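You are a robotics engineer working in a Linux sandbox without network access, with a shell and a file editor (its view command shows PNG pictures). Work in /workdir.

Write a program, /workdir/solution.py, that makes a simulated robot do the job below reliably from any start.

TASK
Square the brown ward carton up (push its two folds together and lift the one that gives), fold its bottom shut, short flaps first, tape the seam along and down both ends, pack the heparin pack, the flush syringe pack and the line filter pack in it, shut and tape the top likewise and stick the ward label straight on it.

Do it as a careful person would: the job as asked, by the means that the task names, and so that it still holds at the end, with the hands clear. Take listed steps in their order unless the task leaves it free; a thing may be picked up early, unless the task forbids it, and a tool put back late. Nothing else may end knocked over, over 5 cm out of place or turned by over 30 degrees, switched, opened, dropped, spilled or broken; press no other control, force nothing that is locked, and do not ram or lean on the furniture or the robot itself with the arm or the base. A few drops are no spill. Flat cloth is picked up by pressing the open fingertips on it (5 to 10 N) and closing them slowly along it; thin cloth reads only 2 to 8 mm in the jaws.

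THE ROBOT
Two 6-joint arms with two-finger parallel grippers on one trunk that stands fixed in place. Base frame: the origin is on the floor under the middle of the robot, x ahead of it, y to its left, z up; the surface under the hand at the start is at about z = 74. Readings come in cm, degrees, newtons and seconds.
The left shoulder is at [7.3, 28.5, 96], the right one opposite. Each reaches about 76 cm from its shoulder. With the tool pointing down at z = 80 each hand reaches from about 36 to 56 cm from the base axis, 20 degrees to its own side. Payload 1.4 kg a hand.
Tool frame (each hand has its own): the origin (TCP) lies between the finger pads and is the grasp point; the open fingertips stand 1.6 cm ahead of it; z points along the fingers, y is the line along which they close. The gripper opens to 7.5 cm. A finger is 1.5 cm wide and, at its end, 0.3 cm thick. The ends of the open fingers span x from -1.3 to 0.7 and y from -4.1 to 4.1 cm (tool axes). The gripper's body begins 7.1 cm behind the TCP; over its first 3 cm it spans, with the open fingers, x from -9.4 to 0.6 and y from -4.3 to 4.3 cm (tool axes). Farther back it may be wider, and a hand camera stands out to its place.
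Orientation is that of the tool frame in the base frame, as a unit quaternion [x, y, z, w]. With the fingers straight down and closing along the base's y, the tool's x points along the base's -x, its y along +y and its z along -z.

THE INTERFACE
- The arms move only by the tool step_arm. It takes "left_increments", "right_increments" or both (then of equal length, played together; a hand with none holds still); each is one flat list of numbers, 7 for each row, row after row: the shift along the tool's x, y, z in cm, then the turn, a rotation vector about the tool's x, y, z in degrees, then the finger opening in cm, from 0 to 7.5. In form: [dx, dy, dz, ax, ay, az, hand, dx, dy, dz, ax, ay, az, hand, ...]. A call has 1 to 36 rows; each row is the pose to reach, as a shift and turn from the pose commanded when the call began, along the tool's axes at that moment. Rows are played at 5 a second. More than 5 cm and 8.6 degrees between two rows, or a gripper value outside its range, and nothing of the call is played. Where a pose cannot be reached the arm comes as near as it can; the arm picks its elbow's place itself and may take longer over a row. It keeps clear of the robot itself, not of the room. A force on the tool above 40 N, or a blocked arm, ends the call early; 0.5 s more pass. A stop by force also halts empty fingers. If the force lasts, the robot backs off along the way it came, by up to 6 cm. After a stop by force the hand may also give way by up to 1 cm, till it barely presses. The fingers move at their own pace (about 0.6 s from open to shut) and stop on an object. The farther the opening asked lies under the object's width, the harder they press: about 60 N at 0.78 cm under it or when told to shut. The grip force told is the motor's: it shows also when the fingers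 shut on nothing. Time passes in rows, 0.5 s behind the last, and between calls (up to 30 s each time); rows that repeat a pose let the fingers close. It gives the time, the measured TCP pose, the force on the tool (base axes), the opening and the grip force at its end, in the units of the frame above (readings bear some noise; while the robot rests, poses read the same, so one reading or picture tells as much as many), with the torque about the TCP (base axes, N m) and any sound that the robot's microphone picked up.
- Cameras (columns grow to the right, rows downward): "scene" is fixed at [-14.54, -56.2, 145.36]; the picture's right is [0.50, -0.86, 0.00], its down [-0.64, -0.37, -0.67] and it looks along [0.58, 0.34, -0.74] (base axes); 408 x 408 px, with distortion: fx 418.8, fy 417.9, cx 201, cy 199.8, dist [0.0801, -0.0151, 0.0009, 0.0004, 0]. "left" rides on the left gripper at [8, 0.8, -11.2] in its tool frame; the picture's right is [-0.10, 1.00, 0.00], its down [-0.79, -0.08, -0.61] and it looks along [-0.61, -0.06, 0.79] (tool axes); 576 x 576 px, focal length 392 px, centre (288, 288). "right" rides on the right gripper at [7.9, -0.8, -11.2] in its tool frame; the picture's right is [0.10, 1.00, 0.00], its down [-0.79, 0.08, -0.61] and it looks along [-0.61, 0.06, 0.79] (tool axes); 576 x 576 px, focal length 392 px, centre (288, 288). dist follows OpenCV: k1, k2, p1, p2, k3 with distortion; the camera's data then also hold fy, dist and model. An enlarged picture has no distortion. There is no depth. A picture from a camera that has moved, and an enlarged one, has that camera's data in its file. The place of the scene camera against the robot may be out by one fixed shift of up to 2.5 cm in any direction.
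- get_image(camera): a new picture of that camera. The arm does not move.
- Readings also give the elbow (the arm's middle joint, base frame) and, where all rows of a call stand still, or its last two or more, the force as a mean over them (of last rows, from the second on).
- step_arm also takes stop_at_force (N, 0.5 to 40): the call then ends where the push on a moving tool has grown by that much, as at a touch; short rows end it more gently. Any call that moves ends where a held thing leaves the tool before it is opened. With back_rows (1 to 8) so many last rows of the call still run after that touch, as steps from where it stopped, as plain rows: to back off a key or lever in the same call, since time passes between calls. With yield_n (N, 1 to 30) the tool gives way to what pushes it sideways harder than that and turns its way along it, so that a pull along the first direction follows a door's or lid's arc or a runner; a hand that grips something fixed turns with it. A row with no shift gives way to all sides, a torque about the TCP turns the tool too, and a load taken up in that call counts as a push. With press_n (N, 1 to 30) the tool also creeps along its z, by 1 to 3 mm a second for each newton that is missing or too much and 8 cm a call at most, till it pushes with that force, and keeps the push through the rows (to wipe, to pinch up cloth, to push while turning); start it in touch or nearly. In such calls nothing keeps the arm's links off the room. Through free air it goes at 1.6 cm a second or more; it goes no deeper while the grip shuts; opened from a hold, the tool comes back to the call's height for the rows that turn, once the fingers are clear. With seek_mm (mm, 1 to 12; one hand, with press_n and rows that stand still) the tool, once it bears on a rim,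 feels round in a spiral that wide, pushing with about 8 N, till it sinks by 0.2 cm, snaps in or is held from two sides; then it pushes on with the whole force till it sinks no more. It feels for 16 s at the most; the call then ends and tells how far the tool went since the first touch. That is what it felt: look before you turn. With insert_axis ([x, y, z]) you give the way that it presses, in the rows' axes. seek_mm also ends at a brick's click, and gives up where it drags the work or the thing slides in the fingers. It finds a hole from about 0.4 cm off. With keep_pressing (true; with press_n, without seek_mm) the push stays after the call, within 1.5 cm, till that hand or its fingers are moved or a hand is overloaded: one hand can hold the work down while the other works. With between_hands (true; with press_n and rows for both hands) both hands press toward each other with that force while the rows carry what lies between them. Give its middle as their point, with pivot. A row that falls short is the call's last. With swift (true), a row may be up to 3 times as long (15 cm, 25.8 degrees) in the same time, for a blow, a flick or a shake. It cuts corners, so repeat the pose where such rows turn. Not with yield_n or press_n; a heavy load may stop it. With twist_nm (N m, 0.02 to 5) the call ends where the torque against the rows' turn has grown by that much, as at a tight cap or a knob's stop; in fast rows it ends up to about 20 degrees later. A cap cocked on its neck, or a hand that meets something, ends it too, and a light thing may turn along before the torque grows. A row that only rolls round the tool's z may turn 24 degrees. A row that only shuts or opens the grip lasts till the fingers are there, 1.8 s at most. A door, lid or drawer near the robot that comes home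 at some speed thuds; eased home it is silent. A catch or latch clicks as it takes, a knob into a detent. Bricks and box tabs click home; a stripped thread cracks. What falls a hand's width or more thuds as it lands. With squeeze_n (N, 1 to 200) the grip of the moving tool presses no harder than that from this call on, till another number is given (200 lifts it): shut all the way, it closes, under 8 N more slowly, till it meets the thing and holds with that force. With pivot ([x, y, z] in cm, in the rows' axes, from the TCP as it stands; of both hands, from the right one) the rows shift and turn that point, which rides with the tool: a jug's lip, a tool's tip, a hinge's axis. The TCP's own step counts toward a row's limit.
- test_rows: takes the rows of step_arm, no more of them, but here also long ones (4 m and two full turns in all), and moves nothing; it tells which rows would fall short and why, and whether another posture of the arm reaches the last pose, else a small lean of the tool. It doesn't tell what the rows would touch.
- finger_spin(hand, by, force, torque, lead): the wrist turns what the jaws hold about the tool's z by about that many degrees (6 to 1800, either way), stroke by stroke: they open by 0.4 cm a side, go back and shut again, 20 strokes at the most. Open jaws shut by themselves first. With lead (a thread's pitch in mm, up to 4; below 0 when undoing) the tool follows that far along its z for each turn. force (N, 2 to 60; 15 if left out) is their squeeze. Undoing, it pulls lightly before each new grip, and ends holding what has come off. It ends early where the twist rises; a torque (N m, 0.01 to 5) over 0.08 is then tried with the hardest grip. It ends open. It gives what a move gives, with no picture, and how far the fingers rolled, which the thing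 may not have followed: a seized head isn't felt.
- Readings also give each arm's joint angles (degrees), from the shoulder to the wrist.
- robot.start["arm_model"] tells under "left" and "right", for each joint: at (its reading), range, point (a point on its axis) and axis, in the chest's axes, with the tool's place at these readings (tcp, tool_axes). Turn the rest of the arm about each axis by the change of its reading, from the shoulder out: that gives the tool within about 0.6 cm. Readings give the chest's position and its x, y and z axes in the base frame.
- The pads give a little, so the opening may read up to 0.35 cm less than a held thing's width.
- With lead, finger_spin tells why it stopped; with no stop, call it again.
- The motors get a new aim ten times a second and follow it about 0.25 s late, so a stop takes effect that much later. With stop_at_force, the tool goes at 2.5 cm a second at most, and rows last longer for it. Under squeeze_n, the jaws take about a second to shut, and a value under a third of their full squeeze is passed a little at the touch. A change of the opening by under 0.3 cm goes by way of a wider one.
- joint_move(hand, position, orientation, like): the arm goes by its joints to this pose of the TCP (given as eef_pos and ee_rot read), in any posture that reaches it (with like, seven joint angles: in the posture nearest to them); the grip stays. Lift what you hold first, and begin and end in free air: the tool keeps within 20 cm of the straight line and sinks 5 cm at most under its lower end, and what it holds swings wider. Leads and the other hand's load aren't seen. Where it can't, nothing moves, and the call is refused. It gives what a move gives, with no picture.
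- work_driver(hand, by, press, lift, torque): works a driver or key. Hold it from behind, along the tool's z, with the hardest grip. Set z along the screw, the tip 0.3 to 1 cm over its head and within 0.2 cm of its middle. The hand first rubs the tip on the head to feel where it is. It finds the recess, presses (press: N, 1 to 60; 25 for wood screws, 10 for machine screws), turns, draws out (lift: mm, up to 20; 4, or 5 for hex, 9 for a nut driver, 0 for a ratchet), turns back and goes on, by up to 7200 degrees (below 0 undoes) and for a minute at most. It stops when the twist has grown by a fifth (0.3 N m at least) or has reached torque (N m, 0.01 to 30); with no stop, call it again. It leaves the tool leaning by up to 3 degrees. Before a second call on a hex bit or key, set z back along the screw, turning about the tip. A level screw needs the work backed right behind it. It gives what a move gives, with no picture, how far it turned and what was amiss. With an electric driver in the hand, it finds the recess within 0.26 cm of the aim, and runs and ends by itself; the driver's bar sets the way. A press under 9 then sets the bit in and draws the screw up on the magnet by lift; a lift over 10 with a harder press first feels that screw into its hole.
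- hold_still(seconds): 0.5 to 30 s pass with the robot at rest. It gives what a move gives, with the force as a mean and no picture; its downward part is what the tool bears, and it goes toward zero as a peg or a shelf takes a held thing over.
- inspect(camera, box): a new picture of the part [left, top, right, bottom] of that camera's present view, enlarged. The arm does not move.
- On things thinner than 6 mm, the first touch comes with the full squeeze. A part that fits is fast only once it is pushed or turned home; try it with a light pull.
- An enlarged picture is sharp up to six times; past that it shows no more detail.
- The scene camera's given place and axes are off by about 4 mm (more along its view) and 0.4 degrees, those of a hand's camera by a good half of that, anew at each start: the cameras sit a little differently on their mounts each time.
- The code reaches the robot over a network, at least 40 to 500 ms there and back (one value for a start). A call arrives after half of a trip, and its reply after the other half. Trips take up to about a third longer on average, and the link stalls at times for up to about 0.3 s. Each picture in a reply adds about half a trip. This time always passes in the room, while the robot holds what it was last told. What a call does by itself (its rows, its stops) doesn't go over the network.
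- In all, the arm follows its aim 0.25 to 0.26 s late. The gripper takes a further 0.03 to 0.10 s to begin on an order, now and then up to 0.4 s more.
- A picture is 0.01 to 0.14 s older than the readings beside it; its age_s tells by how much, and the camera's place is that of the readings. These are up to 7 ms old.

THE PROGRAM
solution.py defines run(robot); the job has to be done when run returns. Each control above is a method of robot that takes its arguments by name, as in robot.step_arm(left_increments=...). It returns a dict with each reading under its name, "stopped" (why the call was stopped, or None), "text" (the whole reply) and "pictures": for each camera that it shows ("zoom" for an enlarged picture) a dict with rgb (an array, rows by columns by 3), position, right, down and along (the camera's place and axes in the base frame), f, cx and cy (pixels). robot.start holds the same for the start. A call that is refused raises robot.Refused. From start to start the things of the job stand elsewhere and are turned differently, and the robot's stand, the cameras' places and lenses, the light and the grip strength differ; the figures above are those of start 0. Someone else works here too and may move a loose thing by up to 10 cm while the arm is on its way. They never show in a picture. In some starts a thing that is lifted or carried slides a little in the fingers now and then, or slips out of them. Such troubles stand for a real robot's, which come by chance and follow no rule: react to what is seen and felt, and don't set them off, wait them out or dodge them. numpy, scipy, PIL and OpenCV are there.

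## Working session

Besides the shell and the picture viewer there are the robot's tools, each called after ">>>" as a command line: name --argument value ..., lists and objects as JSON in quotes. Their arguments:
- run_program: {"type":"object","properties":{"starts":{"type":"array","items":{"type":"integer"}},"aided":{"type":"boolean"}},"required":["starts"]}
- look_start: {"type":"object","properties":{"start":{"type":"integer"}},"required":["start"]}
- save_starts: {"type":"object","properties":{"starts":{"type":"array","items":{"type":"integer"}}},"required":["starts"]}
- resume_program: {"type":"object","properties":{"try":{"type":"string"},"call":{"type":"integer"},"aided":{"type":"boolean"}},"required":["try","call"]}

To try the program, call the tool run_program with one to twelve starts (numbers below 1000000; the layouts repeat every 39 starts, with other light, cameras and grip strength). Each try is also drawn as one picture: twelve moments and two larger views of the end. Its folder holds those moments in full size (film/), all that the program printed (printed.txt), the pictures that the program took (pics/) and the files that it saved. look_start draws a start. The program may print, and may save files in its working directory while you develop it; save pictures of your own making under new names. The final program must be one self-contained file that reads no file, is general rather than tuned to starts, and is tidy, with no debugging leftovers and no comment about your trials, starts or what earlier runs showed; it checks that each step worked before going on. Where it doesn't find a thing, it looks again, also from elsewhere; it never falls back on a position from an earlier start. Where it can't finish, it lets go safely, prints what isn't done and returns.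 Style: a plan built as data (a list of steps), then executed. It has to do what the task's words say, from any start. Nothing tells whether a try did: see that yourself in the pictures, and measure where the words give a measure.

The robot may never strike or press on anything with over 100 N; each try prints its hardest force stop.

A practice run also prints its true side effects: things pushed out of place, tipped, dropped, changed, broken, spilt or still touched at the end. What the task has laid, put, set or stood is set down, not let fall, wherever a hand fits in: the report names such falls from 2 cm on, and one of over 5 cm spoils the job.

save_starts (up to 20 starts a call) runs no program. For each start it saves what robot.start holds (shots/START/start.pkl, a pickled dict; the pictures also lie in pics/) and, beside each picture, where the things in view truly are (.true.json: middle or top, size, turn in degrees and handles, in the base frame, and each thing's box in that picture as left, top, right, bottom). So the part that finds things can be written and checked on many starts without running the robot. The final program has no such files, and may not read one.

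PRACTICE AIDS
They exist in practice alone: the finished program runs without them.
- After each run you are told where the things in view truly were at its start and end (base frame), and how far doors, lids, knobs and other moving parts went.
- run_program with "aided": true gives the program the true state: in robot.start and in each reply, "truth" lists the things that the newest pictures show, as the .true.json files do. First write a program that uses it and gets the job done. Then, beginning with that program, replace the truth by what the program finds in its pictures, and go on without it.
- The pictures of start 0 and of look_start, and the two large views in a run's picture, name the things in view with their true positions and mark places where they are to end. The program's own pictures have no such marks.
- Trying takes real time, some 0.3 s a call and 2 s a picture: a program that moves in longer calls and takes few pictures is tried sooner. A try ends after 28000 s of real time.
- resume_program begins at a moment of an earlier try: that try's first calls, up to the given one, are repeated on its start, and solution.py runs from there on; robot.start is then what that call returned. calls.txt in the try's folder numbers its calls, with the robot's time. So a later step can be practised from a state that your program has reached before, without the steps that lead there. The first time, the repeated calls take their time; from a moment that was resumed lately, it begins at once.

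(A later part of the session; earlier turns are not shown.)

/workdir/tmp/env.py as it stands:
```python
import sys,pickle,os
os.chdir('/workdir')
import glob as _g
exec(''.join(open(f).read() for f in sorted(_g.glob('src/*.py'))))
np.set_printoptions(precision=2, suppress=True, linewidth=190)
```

>>> run_program --starts '[2,4,5,23,26,27,29,31]' --aided true

```text
start 2: the program ran to its end; ended at 150 s after 71 calls; force stops 0; side effects: none; picture: runs/098_start2/film.png
truly, at the start (base frame, cm): heparin pack middle [48.9, 7.8, 76.1], turned 30.0 degrees; brown ward carton inside top [32.9, -17.3, 81.8], turned -135.0 degrees; flush syringe pack middle [65.5, -4.2, 75.8], turned 54.0 degrees; line filter pack middle [64.4, -23.5, 76.0], turned -12.0 degrees; ward label middle [70.1, -10.7, 81.5], turned -135.0 degrees; brown ward carton back wall middle [25.6, -31.2, 75.1], turned to 178.0 degrees (shut 90.0, open 0.0); brown ward carton back bottom flap middle [19.1, -24.8, 75.1], turned to 0.0 degrees (shut 90.0, open 0.0); brown ward carton left wall middle [38.7, -18.2, 74.8], turned to 2.0 degrees (shut 90.0, open 0.0); brown ward carton back top flap middle [32.1, -37.7, 75.1], turned to 0.0 degrees (shut 90.0, open 0.0); brown ward carton front bottom flap middle [29.7, -14.2, 74.2], turned to 0.0 degrees (shut 90.0, open 0.0); brown ward carton left bottom flap middle [32.5, -12.0, 74.8], turned to 0.0 degrees (shut 90.0, open 0.0); brown ward carton front top flap middle [42.7, -27.1, 74.2], turned to 0.0 degrees (shut 90.0, open 0.0); brown ward carton left top flap middle [44.9, -24.3, 74.8], turned to 0.0 degrees (shut 90.0, open 0.0); red tape gun middle [9.5, -52.1, 76.9], turned -35.0 degrees; carton leaflet middle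 [59.1, -54.1, 87.3], turned -135.0 degrees
truly, at the end (base frame, cm): heparin pack middle [48.9, 7.8, 76.1], turned 30.0 degrees; brown ward carton inside top [32.9, -17.3, 81.8], turned -135.0 degrees; flush syringe pack middle [65.5, -4.2, 75.8], turned 54.0 degrees; line filter pack middle [64.4, -23.5, 76.0], turned -12.0 degrees; ward label middle [70.1, -10.7, 81.5], turned -135.0 degrees; red tape gun middle [22.1, -60.3, 76.9], turned -52.0 degrees; brown ward carton back top flap middle [32.1, -37.7, 75.1], turned to 0.0 degrees (shut 90.0, open 0.0); brown ward carton back wall middle [25.6, -31.2, 75.1], turned to 178.0 degrees (shut 90.0, open 0.0); blue band vial middle [0.2, -68.1, 77.5], turned -165.0 degrees; green band vial middle [5.7, -73.6, 77.5], turned -125.0 degrees; brown ward carton back bottom flap middle [19.1, -24.8, 75.1], turned to 0.0 degrees (shut 90.0, open 0.0); brown ward carton front top flap middle [42.7, -27.1, 74.2], turned to 0.0 degrees (shut 90.0, open 0.0); carton leaflet middle [59.2, -54.2, 87.3], turned -135.0 degrees; brown ward carton left top flap middle [44.9, -24.3, 74.8], turned to 0.0 degrees (shut 90.0, open 0.0); brown ward carton left wall middle [38.7, -18.2, 74.8], turned to 2.0 degrees (shut 90.0, open 0.0); brown ward carton front bottom flap middle [29.7, -14.2, 74.2], turned to 0.0 degrees (shut 90.0, open 0.0)
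truly, parts that move: brown ward carton back wall turns from 90 (shut) to 0 (open) degrees: 178 at the start, 178 to 178 on the way, 178 at the end; brown ward carton back bottom flap turns from 90 (shut) to 0 (open) degrees: 0 at the start, 0 to 0 on the way, 0 at the end; brown ward carton left wall turns from 90 (shut) to 0 (open) degrees: 2 at the start, 2 to 2 on the way, 2 at the end; brown ward carton back top flap turns from 90 (shut) to 0 (open) degrees: 0 at the start, 0 to 0 on the way, 0 at the end; brown ward carton front bottom flap turns from 90 (shut) to 0 (open) degrees: 0 at the start, 0 to 0 on the way, 0 at the end; brown ward carton left bottom flap turns from 90 (shut) to 0 (open) degrees: 0 at the start, 0 to 0 on the way, 0 at the end; brown ward carton front top flap turns from 90 (shut) to 0 (open) degrees: 0 at the start, 0 to 0 on the way, 0 at the end; brown ward carton left top flap turns from 90 (shut) to 0 (open) degrees: 0 at the start, 0 to 0 on the way, 0 at the end
over (46, -50, 120, 70, -14, 2)
 right -90.0 50 [36.1, -48.7, 79.3] 27.0 90
OK 71 [22.1, -60.3, 76.9] -52.0 0

start 4: the program ran to its end; ended at 127 s after 61 calls; force stops 0; side effects: none; picture: runs/098_start4/film.png
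truly, at the start (base frame, cm): brown ward carton middle [36.5, -16.7, 74.2], turned -132.0 degrees; heparin pack middle [41.7, 6.1, 76.1], turned -56.0 degrees; brown ward carton inside top [33.0, -13.5, 81.8], turned -132.0 degrees; flush syringe pack middle [57.6, 3.6, 75.8], turned 30.0 degrees; line filter pack middle [61.0, -12.5, 76.0], turned -48.0 degrees; ward label middle [69.7, -1.9, 81.5], turned -142.0 degrees; brown ward carton left wall middle [38.9, -14.1, 74.8], turned to 2.0 degrees (shut 90.0, open 0.0); brown ward carton back wall middle [26.5, -27.8, 75.1], turned to 178.0 degrees (shut 90.0, open 0.0); brown ward carton front top flap middle [43.3, -22.8, 74.2], turned to 0.0 degrees (shut 90.0, open 0.0); brown ward carton left top flap middle [45.4, -19.9, 74.8], turned to 0.0 degrees (shut 90.0, open 0.0); brown ward carton front bottom flap middle [29.8, -10.5, 74.2], turned to 0.0 degrees (shut 90.0, open 0.0); brown ward carton left bottom flap middle [32.4, -8.2, 74.8], turned to 0.0 degrees (shut 90.0, open 0.0); brown ward carton back top flap middle [33.2, -33.9, 75.1], turned to 0.0 degrees (shut 90.0, open 0.0); brown ward carton back bottom flap middle [19.7, -21.6, 75.1], turned to 0.0 degrees (shut 90.0, open 0.0); carton leaflet middle [60.8, -38.6, 87.3], turned -133.0 degrees; red tape gun middle [13.4, -49.9, 76.9], turned -58.0 degrees
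truly, at the end (base frame, cm): brown ward carton middle [36.5, -16.7, 74.2], turned -132.0 degrees; heparin pack middle [41.7, 6.1, 76.1], turned -56.0 degrees; brown ward carton inside top [33.0, -13.5, 81.8], turned -132.0 degrees; flush syringe pack middle [57.6, 3.6, 75.8], turned 30.0 degrees; line filter pack middle [61.0, -12.5, 76.0], turned -48.0 degrees; ward label middle [69.7, -1.9, 81.5], turned -142.0 degrees; red tape gun middle [50.9, -68.4, 76.9], turned 53.0 degrees; carton leaflet middle [61.0, -38.3, 87.3], turned -133.0 degrees; brown ward carton back top flap middle [33.2, -33.9, 75.1], turned to 0.0 degrees (shut 90.0, open 0.0); brown ward carton left bottom flap middle [32.4, -8.2, 74.8], turned to 0.0 degrees (shut 90.0, open 0.0); green band vial middle [5.7, -66.5, 77.5], turned -125.0 degrees; brown ward carton front bottom flap middle [29.8, -10.5, 74.2], turned to 0.0 degrees (shut 90.0, open 0.0); brown ward carton back wall middle [26.5, -27.8, 75.1], turned to 178.0 degrees (shut 90.0, open 0.0)
truly, parts that move: brown ward carton left wall turns from 90 (shut) to 0 (open) degrees: 2 at the start, 2 to 2 on the way, 2 at the end; brown ward carton back wall turns from 90 (shut) to 0 (open) degrees: 178 at the start, 178 to 178 on the way, 178 at the end; brown ward carton front top flap turns from 90 (shut) to 0 (open) degrees: 0 at the start, 0 to 0 on the way, 0 at the end; brown ward carton left top flap turns from 90 (shut) to 0 (open) degrees: 0 at the start, 0 to 0 on the way, 0 at the end; brown ward carton front bottom flap turns from 90 (shut) to 0 (open) degrees: 0 at the start, 0 to 0 on the way, 0 at the end; brown ward carton left bottom flap turns from 90 (shut) to 0 (open) degrees: 0 at the start, 0 to 0 on the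 way, 0 at the end; brown ward carton back top flap turns from 90 (shut) to 0 (open) degrees: 0 at the start, 0 to 0 on the way, 0 at the end; brown ward carton back bottom flap turns from 90 (shut) to 0 (open) degrees: 0 at the start, 0 to 0 on the way, 0 at the end
over (46, -62, 120, 70, -14, 2)
OK 61 [50.9, -68.4, 76.9] 53.0 0

start 5: the program ran to its end; ended at 171 s after 90 calls; force stops 0; side effects: none; picture: runs/098_start5/film.png
truly, at the start (base frame, cm): brown ward carton middle [40.4, -26.3, 74.2], turned -158.0 degrees; heparin pack middle [51.6, 2.1, 76.1], turned -4.0 degrees; brown ward carton inside top [38.6, -21.9, 81.8], turned -158.0 degrees; flush syringe pack middle [58.4, -9.7, 75.8], turned 42.0 degrees; line filter pack middle [64.0, -29.1, 76.0], turned 167.0 degrees; ward label middle [72.2, -12.1, 81.5], turned -127.0 degrees; brown ward carton back wall middle [26.5, -32.0, 75.1], turned to 178.0 degrees (shut 90.0, open 0.0); brown ward carton back bottom flap middle [23.0, -23.6, 75.1], turned to 0.0 degrees (shut 90.0, open 0.0); brown ward carton back top flap middle [30.0, -40.4, 75.1], turned to 0.0 degrees (shut 90.0, open 0.0); brown ward carton right bottom flap middle [19.9, -25.3, 74.4], turned to -0.0 degrees (shut 90.0, open 0.0); brown ward carton left wall middle [43.6, -25.0, 74.8], turned to 2.0 degrees (shut 90.0, open 0.0); brown ward carton front bottom flap middle [36.9, -17.8, 74.2], turned to 0.0 degrees (shut 90.0, open 0.0); brown ward carton front top flap middle [43.8, -34.7, 74.2], turned to 0.0 degrees (shut 90.0, open 0.0); brown ward carton left bottom flap middle [40.3, -16.9, 74.8], turned to 0.0 degrees (shut 90.0, open 0.0); brown ward carton left top flap middle [46.9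, -33.0, 74.8], turned to 0.0 degrees (shut 90.0, open 0.0); red tape gun middle [16.7, -63.1, 76.9], turned -47.0 degrees
truly, at the end (base frame, cm): heparin pack middle [51.6, 2.1, 76.1], turned -4.0 degrees; brown ward carton inside top [38.6, -21.9, 81.8], turned -158.0 degrees; flush syringe pack middle [58.4, -9.7, 75.8], turned 42.0 degrees; line filter pack middle [64.0, -29.1, 76.0], turned 167.0 degrees; ward label middle [72.2, -12.1, 81.5], turned -127.0 degrees; red tape gun middle [35.0, -68.0, 76.9], turned 108.0 degrees; brown ward carton back top flap middle [30.0, -40.4, 75.1], turned to 0.0 degrees (shut 90.0, open 0.0); brown ward carton back wall middle [26.5, -32.0, 75.1], turned to 178.0 degrees (shut 90.0, open 0.0); brown ward carton front top flap middle [43.8, -34.7, 74.2], turned to 0.0 degrees (shut 90.0, open 0.0); brown ward carton left top flap middle [46.9, -33.0, 74.8], turned to 0.0 degrees (shut 90.0, open 0.0); brown ward carton right bottom flap middle [19.9, -25.3, 74.4], turned to -0.0 degrees (shut 90.0, open 0.0); brown ward carton back bottom flap middle [23.0, -23.6, 75.1], turned to 0.0 degrees (shut 90.0, open 0.0); carton leaflet middle [66.6, -54.0, 87.3], turned -142.0 degrees; brown ward carton left wall middle [43.6, -25.0, 74.8], turned to 2.0 degrees (shut 90.0, open 0.0)
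truly, parts that move: brown ward carton back wall turns from 90 (shut) to 0 (open) degrees: 178 at the start, 178 to 178 on the way, 178 at the end; brown ward carton back bottom flap turns from 90 (shut) to 0 (open) degrees: 0 at the start, 0 to 0 on the way, 0 at the end; brown ward carton back top flap turns from 90 (shut) to 0 (open) degrees: 0 at the start, 0 to 0 on the way, 0 at the end; brown ward carton right bottom flap turns from 90 (shut) to 0 (open) degrees: -0 at the start, -0 to -0 on the way, -0 at the end; brown ward carton left wall turns from 90 (shut) to 0 (open) degrees: 2 at the start, 2 to 2 on the way, 2 at the end; brown ward carton front bottom flap turns from 90 (shut) to 0 (open) degrees: 0 at the start, 0 to 0 on the way, 0 at the end; brown ward carton front top flap turns from 90 (shut) to 0 (open) degrees: 0 at the start, 0 to 0 on the way, 0 at the end; brown ward carton left bottom flap turns from 90 (shut) to 0 (open) degrees: 0 at the start, 0 to 0 on the way, 0 at the end
edge (46, -56, 30, 25, 0, 6)
 right 90.0 70 [32.3, -59.5, 78.6] -146.0 90
OK 90 [35.0, -68.0, 76.9] 108.0 0

start 23: the program ran to its end; ended at 251 s after 129 calls; force stops 0; side effects: none; picture: runs/098_start23/film.png
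truly, at the start (base frame, cm): brown ward carton middle [37.4, -15.3, 74.2], turned -108.0 degrees; heparin pack middle [45.6, 5.2, 76.1], turned 19.0 degrees; brown ward carton inside top [32.9, -13.9, 81.8], turned -108.0 degrees; flush syringe pack middle [57.5, -2.6, 75.8], turned -153.0 degrees; line filter pack middle [55.9, -24.8, 76.0], turned -49.0 degrees; ward label middle [71.2, -13.7, 81.5], turned -145.0 degrees; brown ward carton left bottom flap middle [30.2, -9.3, 74.8], turned to 0.0 degrees (shut 90.0, open 0.0); brown ward carton back wall middle [32.8, -29.6, 75.1], turned to 178.0 degrees (shut 90.0, open 0.0); brown ward carton back bottom flap middle [24.1, -26.8, 75.1], turned to 0.0 degrees (shut 90.0, open 0.0); brown ward carton front bottom flap middle [28.7, -12.5, 74.2], turned to 0.0 degrees (shut 90.0, open 0.0); brown ward carton back top flap middle [41.5, -32.4, 75.1], turned to 0.0 degrees (shut 90.0, open 0.0); brown ward carton left wall middle [38.5, -12.0, 74.8], turned to 2.0 degrees (shut 90.0, open 0.0); brown ward carton front top flap middle [46.1, -18.1, 74.2], turned to 0.0 degrees (shut 90.0, open 0.0); brown ward carton left top flap middle [46.8, -14.7, 74.8], turned to 0.0 degrees (shut 90.0, open 0.0); carton leaflet middle [44.9, -60.3, 87.3], turned -143.0 degrees; red tape gun middle [7.0, -53.1, 76.9], turned -29.0 degrees
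truly, at the end (base frame, cm): heparin pack middle [45.6, 5.2, 76.1], turned 19.0 degrees; brown ward carton inside top [38.0, -12.6, 81.8], turned -132.0 degrees; flush syringe pack middle [57.5, -2.6, 75.8], turned -153.0 degrees; ward label middle [71.2, -13.7, 81.5], turned -145.0 degrees; red tape gun middle [27.1, -52.2, 76.9], turned -174.0 degrees; brown ward carton right wall middle [29.0, -29.5, 74.4], turned to 2.0 degrees (shut 90.0, open 0.0); brown ward carton right top flap middle [35.5, -35.3, 74.4], turned to -0.0 degrees (shut 90.0, open 0.0); brown ward carton back wall middle [31.4, -26.8, 75.1], turned to 178.0 degrees (shut 90.0, open 0.0); carton leaflet middle [45.0, -60.4, 87.3], turned -143.0 degrees; brown ward carton back top flap middle [38.2, -33.0, 75.1], turned to 0.4 degrees (shut 90.0, open 0.0); brown ward carton back bottom flap middle [24.7, -20.7, 75.1], turned to 0.0 degrees (shut 90.0, open 0.0); blue band vial middle [-3.3, -71.6, 77.5], turned -165.0 degrees; yellow band vial middle [-8.9, -66.1, 77.5], turned -105.0 degrees; brown ward carton left bottom flap middle [37.4, -7.3, 74.8], turned to 0.0 degrees (shut 90.0, open 0.0); green band vial middle [2.2, -77.1, 77.5], turned -125.0 degrees; red band vial middle [-14.4, -60.6, 77.5], turned -145.0 degrees
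truly, parts that move: brown ward carton left bottom flap turns from 90 (shut) to 0 (open) degrees: 0 at the start, 0 to 0 on the way, 0 at the end; brown ward carton back wall turns from 90 (shut) to 0 (open) degrees: 178 at the start, 178 to 178 on the way, 178 at the end; brown ward carton back bottom flap turns from 90 (shut) to 0 (open) degrees: 0 at the start, 0 to 0 on the way, 0 at the end; brown ward carton front bottom flap turns from 90 (shut) to 0 (open) degrees: 0 at the start, 0 to 0 on the way, 0 at the end; brown ward carton back top flap turns from 90 (shut) to 0 (open) degrees: 0 at the start, 0 to 0.4 on the way, 0.4 at the end; brown ward carton left wall turns from 90 (shut) to 0 (open) degrees: 2 at the start, 2 to 2 on the way, 2 at the end; brown ward carton front top flap turns from 90 (shut) to 0 (open) degrees: 0 at the start, 0 to 0 on the way, 0 at the end; brown ward carton left top flap turns from 90 (shut) to 0 (open) degrees: 0 at the start, 0 to 0 on the way, 0 at the end
over (46, -44, 60, 80, -12, 2)
 right -90.0 97 [35.5, -45.4, 78.9] 20.0 90
OK 129 [27.1, -52.2, 76.9] -174.0 0

start 26: the program ran to its end; ended at 152 s after 74 calls; force stops 0; side effects: none; picture: runs/098_start26/film.png
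truly, at the start (base frame, cm): brown ward carton middle [44.0, -22.0, 74.2], turned -142.0 degrees; heparin pack middle [56.4, 9.6, 76.1], turned -4.0 degrees; brown ward carton inside top [41.1, -18.3, 81.8], turned -142.0 degrees; flush syringe pack middle [66.0, 2.4, 75.8], turned 68.0 degrees; line filter pack middle [52.4, -2.7, 76.0], turned 129.0 degrees; ward label middle [77.3, -9.2, 81.5], turned -148.0 degrees; brown ward carton back wall middle [32.1, -31.1, 75.1], turned to 178.0 degrees (shut 90.0, open 0.0); brown ward carton back bottom flap middle [26.6, -23.9, 75.1], turned to 0.0 degrees (shut 90.0, open 0.0); brown ward carton back top flap middle [37.7, -38.4, 75.1], turned to 0.0 degrees (shut 90.0, open 0.0); brown ward carton front bottom flap middle [38.4, -14.8, 74.2], turned to 0.0 degrees (shut 90.0, open 0.0); brown ward carton left wall middle [46.8, -19.8, 74.8], turned to 2.0 degrees (shut 90.0, open 0.0); brown ward carton left bottom flap middle [41.4, -12.9, 74.8], turned to 0.0 degrees (shut 90.0, open 0.0); brown ward carton front top flap middle [49.6, -29.2, 74.2], turned to 0.0 degrees (shut 90.0, open 0.0); brown ward carton left top flap middle [52.1, -26.8, 74.8], turned to 0.0 degrees (shut 90.0, open 0.0); red tape gun middle [16.4, -50.6, 76.9], turned -22.0 degrees; carton leaflet middle [62.9, -54.7, 87.3], turned -147.0 degrees
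truly, at the end (base frame, cm): heparin pack middle [56.4, 9.6, 76.1], turned -4.0 degrees; brown ward carton inside top [40.8, -17.7, 81.9], turned -143.0 degrees; flush syringe pack middle [66.0, 2.4, 75.8], turned 68.0 degrees; line filter pack middle [52.4, -2.7, 76.0], turned 129.0 degrees; ward label middle [77.3, -9.2, 81.5], turned -148.0 degrees; red tape gun middle [32.9, -57.5, 76.9], turned -146.0 degrees; brown ward carton back top flap middle [37.2, -37.7, 75.1], turned to 0.1 degrees (shut 90.0, open 0.0); brown ward carton back wall middle [31.7, -30.5, 75.1], turned to 178.0 degrees (shut 90.0, open 0.0); blue band vial middle [7.3, -68.1, 77.5], turned -165.0 degrees; brown ward carton right bottom flap middle [23.6, -25.6, 74.4], turned to -0.0 degrees (shut 90.0, open 0.0); yellow band vial middle [1.8, -62.6, 77.5], turned -105.0 degrees; brown ward carton back bottom flap middle [26.2, -23.2, 75.1], turned to 0.0 degrees (shut 90.0, open 0.0); red band vial middle [-3.8, -57.1, 77.5], turned -145.0 degrees; brown ward carton front top flap middle [49.1, -28.7, 74.2], turned to -0.1 degrees (shut 90.0, open 0.0); carton leaflet middle [62.9, -54.7, 87.3], turned -147.0 degrees; brown ward carton left top flap middle [51.7, -26.3, 74.8], turned to 0.1 degrees (shut 90.0, open 0.0)
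truly, parts that move: brown ward carton back wall turns from 90 (shut) to 0 (open) degrees: 178 at the start, 178 to 178 on the way, 178 at the end; brown ward carton back bottom flap turns from 90 (shut) to 0 (open) degrees: 0 at the start, 0 to 0 on the way, 0 at the end; brown ward carton back top flap turns from 90 (shut) to 0 (open) degrees: 0 at the start, 0 to 0.1 on the way, 0.1 at the end; brown ward carton front bottom flap turns from 90 (shut) to 0 (open) degrees: 0 at the start, 0 to 0 on the way, 0 at the end; brown ward carton left wall turns from 90 (shut) to 0 (open) degrees: 2 at the start, 2 to 2 on the way, 2 at the end; brown ward carton left bottom flap turns from 90 (shut) to 0 (open) degrees: 0 at the start, 0 to 0 on the way, 0 at the end; brown ward carton front top flap turns from 90 (shut) to 0 (open) degrees: 0 at the start, -0.1 to 0 on the way, -0.1 at the end; brown ward carton left top flap turns from 90 (shut) to 0 (open) degrees: 0 at the start, 0 to 0.1 on the way, 0.1 at the end
over (46, -50, 120, 80, -12, 2)
 right -90.0 50 [45.8, -41.4, 82.7] 46.0 90
OK 74 [32.9, -57.5, 76.9] -146.0 0

start 27: the program ran to its end; ended at 101 s after 53 calls; force stops 0; side effects: none; picture: runs/098_start27/film.png
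truly, at the start (base frame, cm): brown ward carton middle [48.2, -28.9, 74.2], turned -142.0 degrees; heparin pack middle [48.9, -6.4, 76.1], turned -54.0 degrees; brown ward carton inside top [45.3, -25.2, 81.8], turned -142.0 degrees; flush syringe pack middle [58.8, -11.5, 75.8], turned -139.0 degrees; line filter pack middle [62.5, -18.8, 76.0], turned -136.0 degrees; ward label middle [77.5, -25.9, 81.5], turned -135.0 degrees; brown ward carton back bottom flap middle [30.7, -30.9, 75.1], turned to 0.0 degrees (shut 90.0, open 0.0); brown ward carton back wall middle [36.3, -38.1, 75.1], turned to 178.0 degrees (shut 90.0, open 0.0); brown ward carton back top flap middle [41.9, -45.3, 75.1], turned to 0.0 degrees (shut 90.0, open 0.0); brown ward carton front bottom flap middle [42.6, -21.7, 74.2], turned to 0.0 degrees (shut 90.0, open 0.0); brown ward carton left bottom flap middle [45.6, -19.9, 74.8], turned to 0.0 degrees (shut 90.0, open 0.0); brown ward carton left wall middle [51.0, -26.8, 74.8], turned to 2.0 degrees (shut 90.0, open 0.0); brown ward carton front top flap middle [53.8, -36.1, 74.2], turned to 0.0 degrees (shut 90.0, open 0.0); brown ward carton left top flap middle [56.3, -33.7, 74.8], turned to 0.0 degrees (shut 90.0, open 0.0); red tape gun middle [22.2, -58.8, 76.9], turned -48.0 degrees; carton leaflet middle [62.5, -63.4, 87.3], turned -137.0 degrees
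truly, at the end (base frame, cm): brown ward carton middle [48.1, -28.8, 74.2], turned -142.0 degrees; heparin pack middle [48.9, -6.4, 76.1], turned -54.0 degrees; brown ward carton inside top [45.2, -25.1, 81.9], turned -142.0 degrees; flush syringe pack middle [58.8, -11.5, 75.8], turned -139.0 degrees; line filter pack middle [62.5, -18.8, 76.0], turned -136.0 degrees; ward label middle [77.5, -25.9, 81.5], turned -135.0 degrees; brown ward carton back wall middle [36.2, -38.0, 75.1], turned to 178.0 degrees (shut 90.0, open 0.0); brown ward carton back top flap middle [41.8, -45.2, 75.1], turned to 0.7 degrees (shut 90.0, open 0.0); brown ward carton back bottom flap middle [30.6, -30.8, 75.1], turned to 0.0 degrees (shut 90.0, open 0.0); brown ward carton right bottom flap middle [28.1, -33.3, 74.4], turned to 0.1 degrees (shut 90.0, open 0.0); red tape gun middle [46.1, -44.4, 78.3], turned -27.0 degrees; brown ward carton front top flap middle [53.7, -36.1, 74.2], turned to 0.5 degrees (shut 90.0, open 0.0); brown ward carton front bottom flap middle [42.5, -21.6, 74.2], turned to 0.2 degrees (shut 90.0, open 0.0); brown ward carton left wall middle [50.8, -26.7, 74.8], turned to 2.0 degrees (shut 90.0, open 0.0); brown ward carton left top flap middle [56.2, -33.6, 74.8], turned to -0.1 degrees (shut 90.0, open 0.0); brown ward carton left bottom flap middle [45.5, -19.8, 74.8], turned to 0.1 degrees (shut 90.0, open 0.0)
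truly, parts that move: brown ward carton back bottom flap turns from 90 (shut) to 0 (open) degrees: 0 at the start, 0 to 0 on the way, 0 at the end; brown ward carton back wall turns from 90 (shut) to 0 (open) degrees: 178 at the start, 178 to 178 on the way, 178 at the end; brown ward carton back top flap turns from 90 (shut) to 0 (open) degrees: 0 at the start, 0 to 0.7 on the way, 0.7 at the end; brown ward carton front bottom flap turns from 90 (shut) to 0 (open) degrees: 0 at the start, 0 to 0.2 on the way, 0.2 at the end; brown ward carton left bottom flap turns from 90 (shut) to 0 (open) degrees: 0 at the start, 0 to 0.1 on the way, 0.1 at the end; brown ward carton left wall turns from 90 (shut) to 0 (open) degrees: 2 at the start, 2 to 2 on the way, 2 at the end; brown ward carton front top flap turns from 90 (shut) to 0 (open) degrees: 0 at the start, 0 to 0.5 on the way, 0.5 at the end; brown ward carton left top flap turns from 90 (shut) to 0 (open) degrees: 0 at the start, -0.1 to 0 on the way, -0.1 at the end
edge (52, -50, 90, 35, 0, 12)
OK 53 [46.1, -44.4, 78.3] -27.0 5

start 29: the program ran to its end; ended at 138 s after 65 calls; force stops 0; side effects: none; picture: runs/098_start29/film.png
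truly, at the start (base frame, cm): heparin pack middle [37.8, -8.6, 76.1], turned 130.0 degrees; brown ward carton inside top [32.9, -24.4, 81.8], turned -135.0 degrees; flush syringe pack middle [59.7, -6.7, 75.8], turned -74.0 degrees; line filter pack middle [60.1, -24.3, 76.0], turned 6.0 degrees; ward label middle [70.1, -17.8, 81.5], turned -135.0 degrees; brown ward carton front top flap middle [42.7, -34.2, 74.2], turned to 0.0 degrees (shut 90.0, open 0.0); brown ward carton left top flap middle [44.9, -31.4, 74.8], turned to 0.0 degrees (shut 90.0, open 0.0); brown ward carton left wall middle [38.7, -25.2, 74.8], turned to 2.0 degrees (shut 90.0, open 0.0); brown ward carton back top flap middle [32.1, -44.8, 75.1], turned to 0.0 degrees (shut 90.0, open 0.0); brown ward carton back wall middle [25.6, -38.3, 75.1], turned to 178.0 degrees (shut 90.0, open 0.0); brown ward carton front bottom flap middle [29.7, -21.3, 74.2], turned to 0.0 degrees (shut 90.0, open 0.0); brown ward carton left bottom flap middle [32.5, -19.1, 74.8], turned to 0.0 degrees (shut 90.0, open 0.0); brown ward carton back bottom flap middle [19.1, -31.9, 75.1], turned to 0.0 degrees (shut 90.0, open 0.0); carton leaflet middle [59.1, -61.2, 87.3], turned -135.0 degrees; red tape gun middle [9.5, -59.2, 76.9], turned -35.0 degrees; label feeder middle [72.0, -19.7, 77.7], turned -135.0 degrees
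truly, at the end (base frame, cm): heparin pack middle [37.8, -8.6, 76.1], turned 130.0 degrees; brown ward carton inside top [32.4, -23.8, 81.9], turned -136.0 degrees; flush syringe pack middle [59.7, -6.7, 75.8], turned -74.0 degrees; line filter pack middle [60.1, -24.3, 76.0], turned 6.0 degrees; ward label middle [70.1, -17.8, 81.5], turned -135.0 degrees; brown ward carton back top flap middle [31.4, -44.2, 75.0], turned to 0.4 degrees (shut 90.0, open 0.0); brown ward carton back wall middle [25.0, -37.7, 75.1], turned to 178.0 degrees (shut 90.0, open 0.0); red tape gun middle [35.3, -52.6, 76.9], turned -16.0 degrees; brown ward carton right bottom flap middle [16.4, -33.9, 74.4], turned to 0.2 degrees (shut 90.0, open 0.0); brown ward carton back bottom flap middle [18.6, -31.2, 75.1], turned to 0.0 degrees (shut 90.0, open 0.0); brown ward carton front top flap middle [42.1, -33.7, 74.2], turned to 0.1 degrees (shut 90.0, open 0.0); brown ward carton left top flap middle [44.3, -31.0, 74.9], turned to -0.0 degrees (shut 90.0, open 0.0); brown ward carton left wall middle [38.2, -24.7, 74.9], turned to 2.0 degrees (shut 90.0, open 0.0); brown ward carton front bottom flap middle [29.3, -20.7, 74.2], turned to 0.0 degrees (shut 90.0, open 0.0); brown ward carton left bottom flap middle [32.1, -18.5, 74.9], turned to 0.0 degrees (shut 90.0, open 0.0); carton leaflet middle [60.8, -63.2, 87.3], turned -137.0 degrees
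truly, parts that move: brown ward carton front top flap turns from 90 (shut) to 0 (open) degrees: 0 at the start, 0 to 0.1 on the way, 0.1 at the end; brown ward carton left top flap turns from 90 (shut) to 0 (open) degrees: 0 at the start, 0 to 0 on the way, -0 at the end; brown ward carton left wall turns from 90 (shut) to 0 (open) degrees: 2 at the start, 2 to 2 on the way, 2 at the end; brown ward carton back top flap turns from 90 (shut) to 0 (open) degrees: 0 at the start, 0 to 0.5 on the way, 0.4 at the end; brown ward carton back wall turns from 90 (shut) to 0 (open) degrees: 178 at the start, 178 to 178 on the way, 178 at the end; brown ward carton front bottom flap turns from 90 (shut) to 0 (open) degrees: 0 at the start, 0 to 0 on the way, 0 at the end; brown ward carton left bottom flap turns from 90 (shut) to 0 (open) degrees: 0 at the start, 0 to 0 on the way, 0 at the end; brown ward carton back bottom flap turns from 90 (shut) to 0 (open) degrees: 0 at the start, 0 to 0 on the way, 0 at the end
over (46, -50, 120, 55, -14, 2)
OK 65 [35.3, -52.6, 76.9] -16.0 0

start 31: the program ran to its end; ended at 171 s after 71 calls; force stops 0; side effects: none; picture: runs/098_start31/film.png
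truly, at the start (base frame, cm): heparin pack middle [44.7, 1.0, 76.1], turned -137.0 degrees; brown ward carton inside top [32.9, -24.4, 81.8], turned -135.0 degrees; flush syringe pack middle [54.1, -12.5, 75.8], turned -127.0 degrees; line filter pack middle [64.4, -30.3, 76.0], turned 153.0 degrees; ward label middle [70.1, -17.8, 81.5], turned -135.0 degrees; brown ward carton back bottom flap middle [19.1, -31.9, 75.1], turned to 0.0 degrees (shut 90.0, open 0.0); brown ward carton back wall middle [25.6, -38.3, 75.1], turned to 178.0 degrees (shut 90.0, open 0.0); brown ward carton front bottom flap middle [29.7, -21.3, 74.2], turned to 0.0 degrees (shut 90.0, open 0.0); brown ward carton left bottom flap middle [32.5, -19.1, 74.8], turned to 0.0 degrees (shut 90.0, open 0.0); brown ward carton left wall middle [38.7, -25.2, 74.8], turned to 2.0 degrees (shut 90.0, open 0.0); brown ward carton right wall middle [23.1, -40.8, 74.4], turned to 2.0 degrees (shut 90.0, open 0.0); brown ward carton back top flap middle [32.1, -44.8, 75.1], turned to 0.0 degrees (shut 90.0, open 0.0); brown ward carton front top flap middle [42.7, -34.2, 74.2], turned to 0.0 degrees (shut 90.0, open 0.0); brown ward carton left top flap middle [44.9, -31.4, 74.8], turned to 0.0 degrees (shut 90.0, open 0.0); brown ward carton right top flap middle [29.3, -47.0, 74.4], turned to -0.0 degrees (shut 90.0, open 0.0); red tape gun middle [9.5, -59.2, 76.9], turned -35.0 degrees
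truly, at the end (base frame, cm): brown ward carton middle [36.2, -27.7, 74.2], turned -135.0 degrees; heparin pack middle [44.7, 1.0, 76.1], turned -137.0 degrees; brown ward carton inside top [32.9, -24.4, 81.9], turned -135.0 degrees; flush syringe pack middle [54.1, -12.5, 75.8], turned -127.0 degrees; line filter pack middle [64.6, -30.1, 76.0], turned 160.0 degrees; ward label middle [70.1, -17.8, 81.5], turned -135.0 degrees; brown ward carton right wall middle [23.1, -40.8, 74.5], turned to 2.0 degrees (shut 90.0, open 0.0); brown ward carton back wall middle [25.6, -38.3, 75.1], turned to 178.0 degrees (shut 90.0, open 0.0); brown ward carton right top flap middle [29.3, -47.0, 74.4], turned to -0.4 degrees (shut 90.0, open 0.0); brown ward carton right bottom flap middle [16.9, -34.6, 74.4], turned to 0.0 degrees (shut 90.0, open 0.0); brown ward carton back top flap middle [32.1, -44.8, 75.1], turned to 0.8 degrees (shut 90.0, open 0.0); brown ward carton back bottom flap middle [19.2, -31.8, 75.1], turned to 0.0 degrees (shut 90.0, open 0.0); brown ward carton front top flap middle [42.7, -34.2, 74.2], turned to 0.3 degrees (shut 90.0, open 0.0); brown ward carton front bottom flap middle [29.8, -21.3, 74.2], turned to 0.1 degrees (shut 90.0, open 0.0); brown ward carton left wall middle [38.7, -25.2, 74.8], turned to 2.0 degrees (shut 90.0, open 0.0); blue band vial middle [0.2, -75.2, 77.5], turned -165.0 degrees
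truly, parts that move: brown ward carton back bottom flap turns from 90 (shut) to 0 (open) degrees: 0 at the start, 0 to 0 on the way, 0 at the end; brown ward carton back wall turns from 90 (shut) to 0 (open) degrees: 178 at the start, 178 to 178 on the way, 178 at the end; brown ward carton front bottom flap turns from 90 (shut) to 0 (open) degrees: 0 at the start, 0 to 0.1 on the way, 0.1 at the end; brown ward carton left bottom flap turns from 90 (shut) to 0 (open) degrees: 0 at the start, 0 to 0 on the way, 0 at the end; brown ward carton left wall turns from 90 (shut) to 0 (open) degrees: 2 at the start, 2 to 2 on the way, 2 at the end; brown ward carton right wall turns from 90 (shut) to 0 (open) degrees: 2 at the start, 2 to 2 on the way, 2 at the end; brown ward carton back top flap turns from 90 (shut) to 0 (open) degrees: 0 at the start, 0 to 0.8 on the way, 0.8 at the end; brown ward carton front top flap turns from 90 (shut) to 0 (open) degrees: 0 at the start, 0 to 0.3 on the way, 0.3 at the end
over (46, -50, 30, 80, -12, 2)
49 failed the tape gun is nowhere to be seen
69 failed the tape gun is nowhere to be seen
```

```bash
cd /workdir; grep -h "fallen\|righting\|TROUBLE\|!" runs/098_start31/log.txt | cut -c1-200; ls runs/098_start31/film runs/098_start31/pics | tr '\n' ' '; cat tmp/crop.py; for s in 2 4 5 23 26 27 29; do echo "-- $s"; grep -h "TROUBLE\|!\|take" runs/098_start$s/log.txt | cut -c1-160; done
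```

```text
   fallen right [ 53.1 -42.3 165.  -10.  270. ] 62 0.59 [[54.0, -40.4, 82.7], 13.0, 90]
   fallen right [ 54.9 -41.7 173.  -20.  273. ] 18 0.51 [[54.0, -40.4, 82.7], 13.0, 90]
   fallen right [115.1 -26.   15.    2.5  90. ] 0 0.5 [[58.3, -39.6, 82.2], 16.0, 90]
  ! 37 ["right hand out of reach, approached as far as the arm can: row 4 (row 4: the arm would meet the robot's body; short by 0.9 cm and 2.0 degrees)"]
  ! 45 ["right hand out of reach, approached as far as the arm can: row 4 (row 4: the arm would meet the robot's body; short by 0.7 cm and 2.0 degrees)"]
TROUBLE 49 Trouble ['retrieve_gun:2243', 'find_fallen_gun:2178']
   fallen right [ -7.4 -85.2 -42.   50.   90. ] 74 0.79 [[51.1, -41.8, 79.2], 17.0, 90]
   fallen right [ -55.9 -130.8  184.     3.   270. ] 50 0.75 [[51.1, -41.8, 79.2], 17.0, 90]
  ! 57 ["right hand out of reach, approached as far as the arm can: row 4 (row 4: the arm would meet the robot's body; short by 0.9 cm and 2.0 degrees)"]
  ! 65 ["right hand out of reach, approached as far as the arm can: row 4 (row 4: the arm would meet the robot's body; short by 0.7 cm and 2.0 degrees)"]
TROUBLE 69 Trouble ['retrieve_gun:2243', 'find_fallen_gun:2178']
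runs/098_start31/film: 00_0s.png 01_15s.png 02_26s.png 03_55s.png 04_70s.png 05_84s.png 06_101s.png 07_113s.png 08_126s.png 09_143s.png 10_161s.png 11_171s.png  runs/098_start31/pics: 000_left.json 000_left.png 000_right.json 000_right.png 000_scene.json 000_scene.png 002_right.json 002_right.png 005_left.json 005_left.png 007_right.json 007_right.png 010_right.json 010_right.png 012_right.json 012_right.png 015_right.json 015_right.png 017_left.json 017_left.png 020_left.json 020_left.png 024_right.json 024_right.png 041_right.json 041_right.png 043_right.json 043_right.png 046_right.json 046_right.png 053_right.json 053_right.png 057_left.json 057_left.png 063_left.json 063_left.png 069_right.json 069_right.png 072_right.json 072_right.png 078_right.json 078_right.png 082_left.json 082_left.png 088_left.json 088_left.png import sys
from PIL import Image, ImageDraw
# crop.py cols size file:x0,y0,x1,y1 ...
cols,size=int(sys.argv[1]),int(sys.argv[2]); ims=[]
for a in sys.argv[3:]:
    f,_,b=a.partition(':'); im=Image.open(f).convert('RGB')
    if b: im=im.crop(tuple(map(int,b.split(','))))
    s=size/max(im.size); im=im.resize((int(im.width*s),int(im.height*s)),Image.LANCZOS); ImageDraw.Draw(im).text((3,3),f.split('/')[-1],fill=(255,255,0)); ims.append(im)
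M=Image.new('RGB',(size*cols,size*((len(ims)+cols-1)//cols)))
for k,i in enumerate(ims): M.paste(i,((k%cols)*size,(k//cols)*size))
M.save('/workdir/tmp/m.png')
-- 2
   take tape gun -0.01
   take tape gun -0.01
   take tape gun 1.18
-- 4
   take tape gun 0.01
   take tape gun 0.0
-- 5
   take tape gun -0.01
   take tape gun -0.02
   take tape gun 1.2
-- 23
   take tape gun -0.05
   take tape gun -0.02
   take tape gun 1.17
-- 26
   take tape gun -0.03
   take tape gun -0.03
   take tape gun 1.24
-- 27
   take tape gun -0.07
   take tape gun -0.03
-- 29
   take tape gun -0.04
```

```bash
cd /workdir && sed -n '/^class Eyes/,$p' src/d_vision.py; sed -n '/^class View/,/^def \|^class Fit/p' src/d_vision.py
```

```text
class Eyes(Mover):
    def __init__(self, robot):
        super().__init__(robot)
        self.tables = {}

    def look(self, *hands):
        return [View(self.call('get_image', camera=hand)['pictures'][hand], hand, self.read(hand), self.width(hand),
                     arm_balls(OTHER[hand], self.pose(OTHER[hand]), self.width(OTHER[hand])), self.calibration, self.tables)
                for hand in hands]

    def learn(self, fit):
        self.calibration.offset, self.calibration.doubt = fit.learned
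        for hand in SIDE:
            self.take_stock(hand)

    def watch(self, hand, target, distance=32, pitch=70, opening=None, facing=ZERO):
        """Takes a picture with the target well in view; if it faces one way, from that side."""
        def poses(choice):
            return [placing(target, choice[0], LENS + SIGHT * choice[1])]

        rolls = range(-105, 106, 15) if facing.any() else range(-60, 61, 30)
        choices = [(cost + abs(more) * 0.06 + 8 * facing @ R @ SIGHT, (R, distance + more)) for more in (-10, -5, 0, 5, 10, 18)
                   for cost, R in postures(hand, target, range(-30, 31, 15), range(30, 91, 10), rolls, pitch)]
        self.travel(hand, *poses(self.choose(hand, choices, poses, enough=3, opening=opening)), opening)
        return self.look(hand)
class View:
    """A hand camera's picture, split by colour. The hand truly stands a little off its reading: self.error tells how."""

    def __init__(self, picture, hand, read, width, other_balls, calibration, tables):
        self.hand, self.tool, self.rgb = hand, calibration.true(hand, read), picture['rgb']
        given = Pose(picture['position'], np.column_stack([picture[k] for k in ('right', 'down', 'along')]))
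        self.camera = self.tool @ calibration.mount(hand, read.inverse() @ given)
        self.focal, self.centre = picture['f'], np.array([picture['cx'], picture['cy']])
        self.eye, self.error, self.offset = self.camera, np.zeros(6), calibration.offset.copy()
        self.slopes = calibration.slopes(hand, self.tool, self.camera)
        red, green, blue = cv2.split(np.log(cv2.GaussianBlur(self.rgb.astype(np.float32), (0, 0), 0.8) + 1))
        warm, cool, light = red - green, blue - green, (red + green + blue) / 3
        greenish = (warm + cool < -0.12) & (warm < 0) & (cool > -0.3) & (light > 3.8)
        if greenish.sum() > 4000 or hand not in tables:
            tables.setdefault(hand, []).append([np.median(part[greenish]) if greenish.any() else usual
                                                for part, usual in ((warm, -0.12), (cool, -0.09), (light, 4.7))])
        table = np.median(tables[hand], axis=0).astype(np.float32)
        warm, cool, self.light = warm - table[0], cool - table[1], light - table[2]
        self.orange, lit = warm - cool, ramp(self.light, -1.25, -0.95)
        self.colour = {
            'table': ramp(np.hypot(warm, cool), 0.13, 0.07) * lit,
            'card': ramp(warm, 0.17, 0.27) * ramp(cool + 0.1 * warm, -0.11, -0.19) * ramp(warm + cool, 0.45, 0.33) * lit,
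            'tape': ramp(self.orange, 0.8, 0.95) * ramp(cool, -0.25, -0.35) * ramp(self.light, -2.3, -2),
            'red': ramp(warm + cool, 0.42, 0.6) * lit,
            'green': ramp(warm + cool, -0.2, -0.4) * ramp(cool, 0, -0.1) * lit,
            'blue': ramp(cool - warm, 0.25, 0.45) * ramp(cool, 0.15, 0.25) * lit,
            'white': ramp(np.hypot(warm - 0.17, cool - 0.05), 0.17, 0.11) * ramp(self.light, -0.3, -0.1),
            'pale': ramp(self.orange, 0.45, 0.3) * ramp(self.light, -1.0, -0.7),
            'dark': 1 - ramp(self.light, -0.85, -0.6)}
        self.colour['pack'] = (1 - self.colour['table']) * (1 - self.colour['card']) * ramp(self.light, -0.85, -0.6)
        self.colour['steel'] = 0.5 - 0.5 * np.maximum(self.colour['tape'], self.colour['red'])
        plain = self.colour['table'] + self.colour['card'] + self.colour['tape'] + self.colour['red'] < 0.5
        robot = (self.paint([box.corners() for box in TRUNK.values()]) | self.blot(other_balls[-10:], 1.5)) & plain
        robot |= self.blot(other_balls[:-10], 1.5) & plain & (self.light < -0.15)
        fingers = self.blot(arm_balls(hand, self.tool, width)[:20], 1.3) & (self.light < -0.7)
        fingers[430:, 40:540] = 1
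        robot = cv2.morphologyEx(robot | fingers, cv2.MORPH_OPEN, np.ones((3, 3)))
        self.open = 1 - cv2.dilate(robot, np.ones((5, 5))).astype(np.float32)

    def blot(self, balls, margin):
        """The pixels that look at these balls, grown by a margin."""
        places, (rows, columns) = self.camera.local(balls[:, :3]), self.light.shape
        rays = np.insert((np.dstack(np.mgrid[2:rows:4, 2:columns:4][::-1]) - self.centre) / self.focal, 2, 1, axis=-1)
        distances = np.linalg.norm(places, axis=1)
        angles = np.arcsin(np.minimum((balls[:, 3] + margin) / distances, 0.9)) + 0.025
        hits = rays @ places.T > np.linalg.norm(rays, axis=-1, keepdims=True) * distances * np.cos(angles)
        return cv2.resize(np.uint8(hits.any(axis=-1)), (columns, rows), interpolation=cv2.INTER_NEAREST)

    def true(self, pose, error=None):
        """Where something that rides on the hand truly is."""
        error = self.error if error is None else error
        return pose.turned(error[:3], self.tool.p) + error[3:]

    def adjust(self, error):
        self.error = np.array(error)
        self.eye = self.true(self.camera)

    def project(self, points, error=None):
        local = (self.eye if error is None else self.true(self.camera, error)).local(points)
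        return self.centre + self.focal * local[..., :2] / np.maximum(local[..., 2:], 1)

    def ground(self, pixels, height):
        """Where the rays through these pixels meet a level plane."""
        rays = np.insert((np.asarray(pixels, float) - self.centre) / self.focal, 2, 1, axis=-1) @ self.eye.R.T
        return self.eye.p + rays * ((height - self.eye.p[2]) / np.minimum(rays[..., 2:], -0.05))

    def outline(self, corners):
        """The outline of a convex body in the picture, cut off in front of the lens."""
        local = self.eye.local(corners)
        front, behind = local[local[:, 2] > 2], local[local[:, 2] <= 2]
        if len(behind) and len(front):
            share = (front[:, None, 2:] - 2) / (front[:, None, 2:] - behind[None, :, 2:])
            front = np.vstack([front, (front[:, None] + (behind[None] - front[:, None]) * share).reshape(-1, 3)])
        return cv2.convexHull(np.float32(self.centre + self.focal * front[:, :2] / front[:, 2:]))[:, 0] if len(front) else None

    def paint(self, bodies, scale=1, inks=None):
        canvas = np.zeros((self.rgb.shape[0] // scale, self.rgb.shape[1] // scale), np.uint8)
        for k, outline in enumerate(map(self.outline, bodies)):
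            if outline is not None:
                cv2.fillConvexPoly(canvas, np.int32((outline + 0.5) * 16 / scale - 8), inks[k] if inks else 1, shift=4)
        return canvas

    def evidence(self, colour, scale, screens=()):
        """For each pixel of a smaller picture, how much it speaks for (+1) or against (-1) this colour."""
        size = self.rgb.shape[1] // scale, self.rgb.shape[0] // scale
        evidence = cv2.resize((2 * self.colour[colour] - 1) * self.open, size, interpolation=cv2.INTER_AREA)
        return np.where(self.paint([box.corners() for box in screens], scale), np.maximum(evidence, 0), evidence)

    def beside(self, boxes):
        """The same view with all pixels of these boxes taken out."""
        view = copy(self)
        view.open = self.open * (1 - cv2.dilate(self.paint([box.corners() for box in boxes]), np.ones((15, 15))))
        return view

    def without(self, boxes):
        """The same view with the pale pixels of these boxes taken out."""
        view, pale = copy(self), cv2.dilate(np.uint8(self.colour['pack'] > 0.5), np.ones((3, 3)))
        view.open = self.open * (1 - self.paint([box.corners() for box in boxes]) * pale)
        return view


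def agreement(views, parts, screens=()):
```

```bash
cd /workdir && P=runs/098_start31/pics; python3 tmp/crop.py 3 400 $P/041_right.png $P/043_right.png $P/046_right.png $P/057_left.png $P/069_right.png runs/098_start31/film/11_171s.png
```

```text
(no output)
```

View /workdir/tmp/m.png

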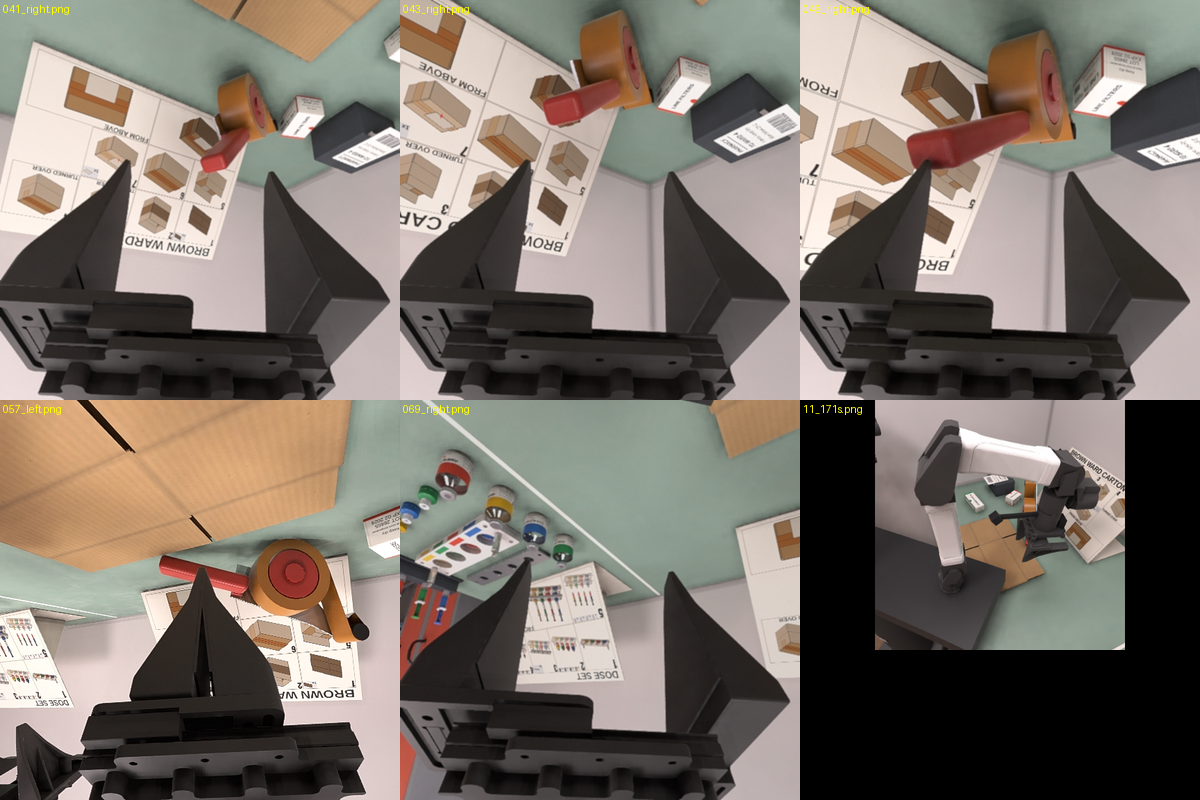

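```bash
cd /workdir && cat tmp/vis.py | head -30
```

```text
exec(open('/workdir/tmp/env.py').read())
import glob,json
from PIL import Image
def load(run,sel=lambda d:True,fresh=False):
    D=pickle.load(open(run+'/views.pkl','rb')); fs=[f for f in sorted(glob.glob(run+'/pics/*.png')) if '/000_' not in f and ('left' in f or 'right' in f)][-len(D):]
    for d,f in zip(D,fs): d['file']=f
    D=[d for d in D if sel(d)]; V=[]; tables={}; cal=Calibration()
    for d in D:
        h=d['hand']; fs=[d['file']]
        pic=dict(d['pic'],rgb=np.array(Image.open(fs[0]).convert('RGB')))
        if not fresh: cal=Calibration(); cal.offset,cal.doubt=d['cal']; tables=d['tables']
        v=View(pic,h,Pose(*d['read']),d['width'],d['other'],cal,tables); v.rec=d; v.T=d['T']; v.cal=cal; V.append(v)
    return V
COL=dict(table=(0,160,0),card=(200,140,60),white=(255,255,255),tape=(255,200,0),red=(255,0,0),green=(0,255,200),blue=(0,0,255))
def classes(v):
    im=np.zeros(v.rgb.shape)+90*(1-v.colour['dark'][...,None])
    for k,c in COL.items(): a=v.colour[k][...,None]; im=im*(1-a)+a*np.array(c)
    im[v.open<.5]=(120,0,120); return im.astype(np.uint8)
def overlay(v,parts,marks=True,col=(0,255,255)):
    im=v.rgb.copy()
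    for c,b in parts:
        o=v.outline(b.corners())
        if o is not None: cv2.polylines(im,[np.int32(o*16)],True,col,1,cv2.LINE_AA,4)
    if marks:
        for m in edge_marks(v,parts,4): cv2.circle(im,(int(m[5]),int(m[6])),1,(255,0,0) if m[7]==0 else (0,0,255) if m[8] else (255,255,0),-1)
    return im
def sheet(ims,cols=4,size=300,out='tmp/m.png'):
    ims=[cv2.resize(i,(size,size),interpolation=cv2.INTER_AREA) for i in ims]; ims+=[ims[0]*0]*(-len(ims)%cols)
    Image.fromarray(np.vstack([np.hstack(ims[k:k+cols]) for k in range(0,len(ims),cols)])).save(out)
```

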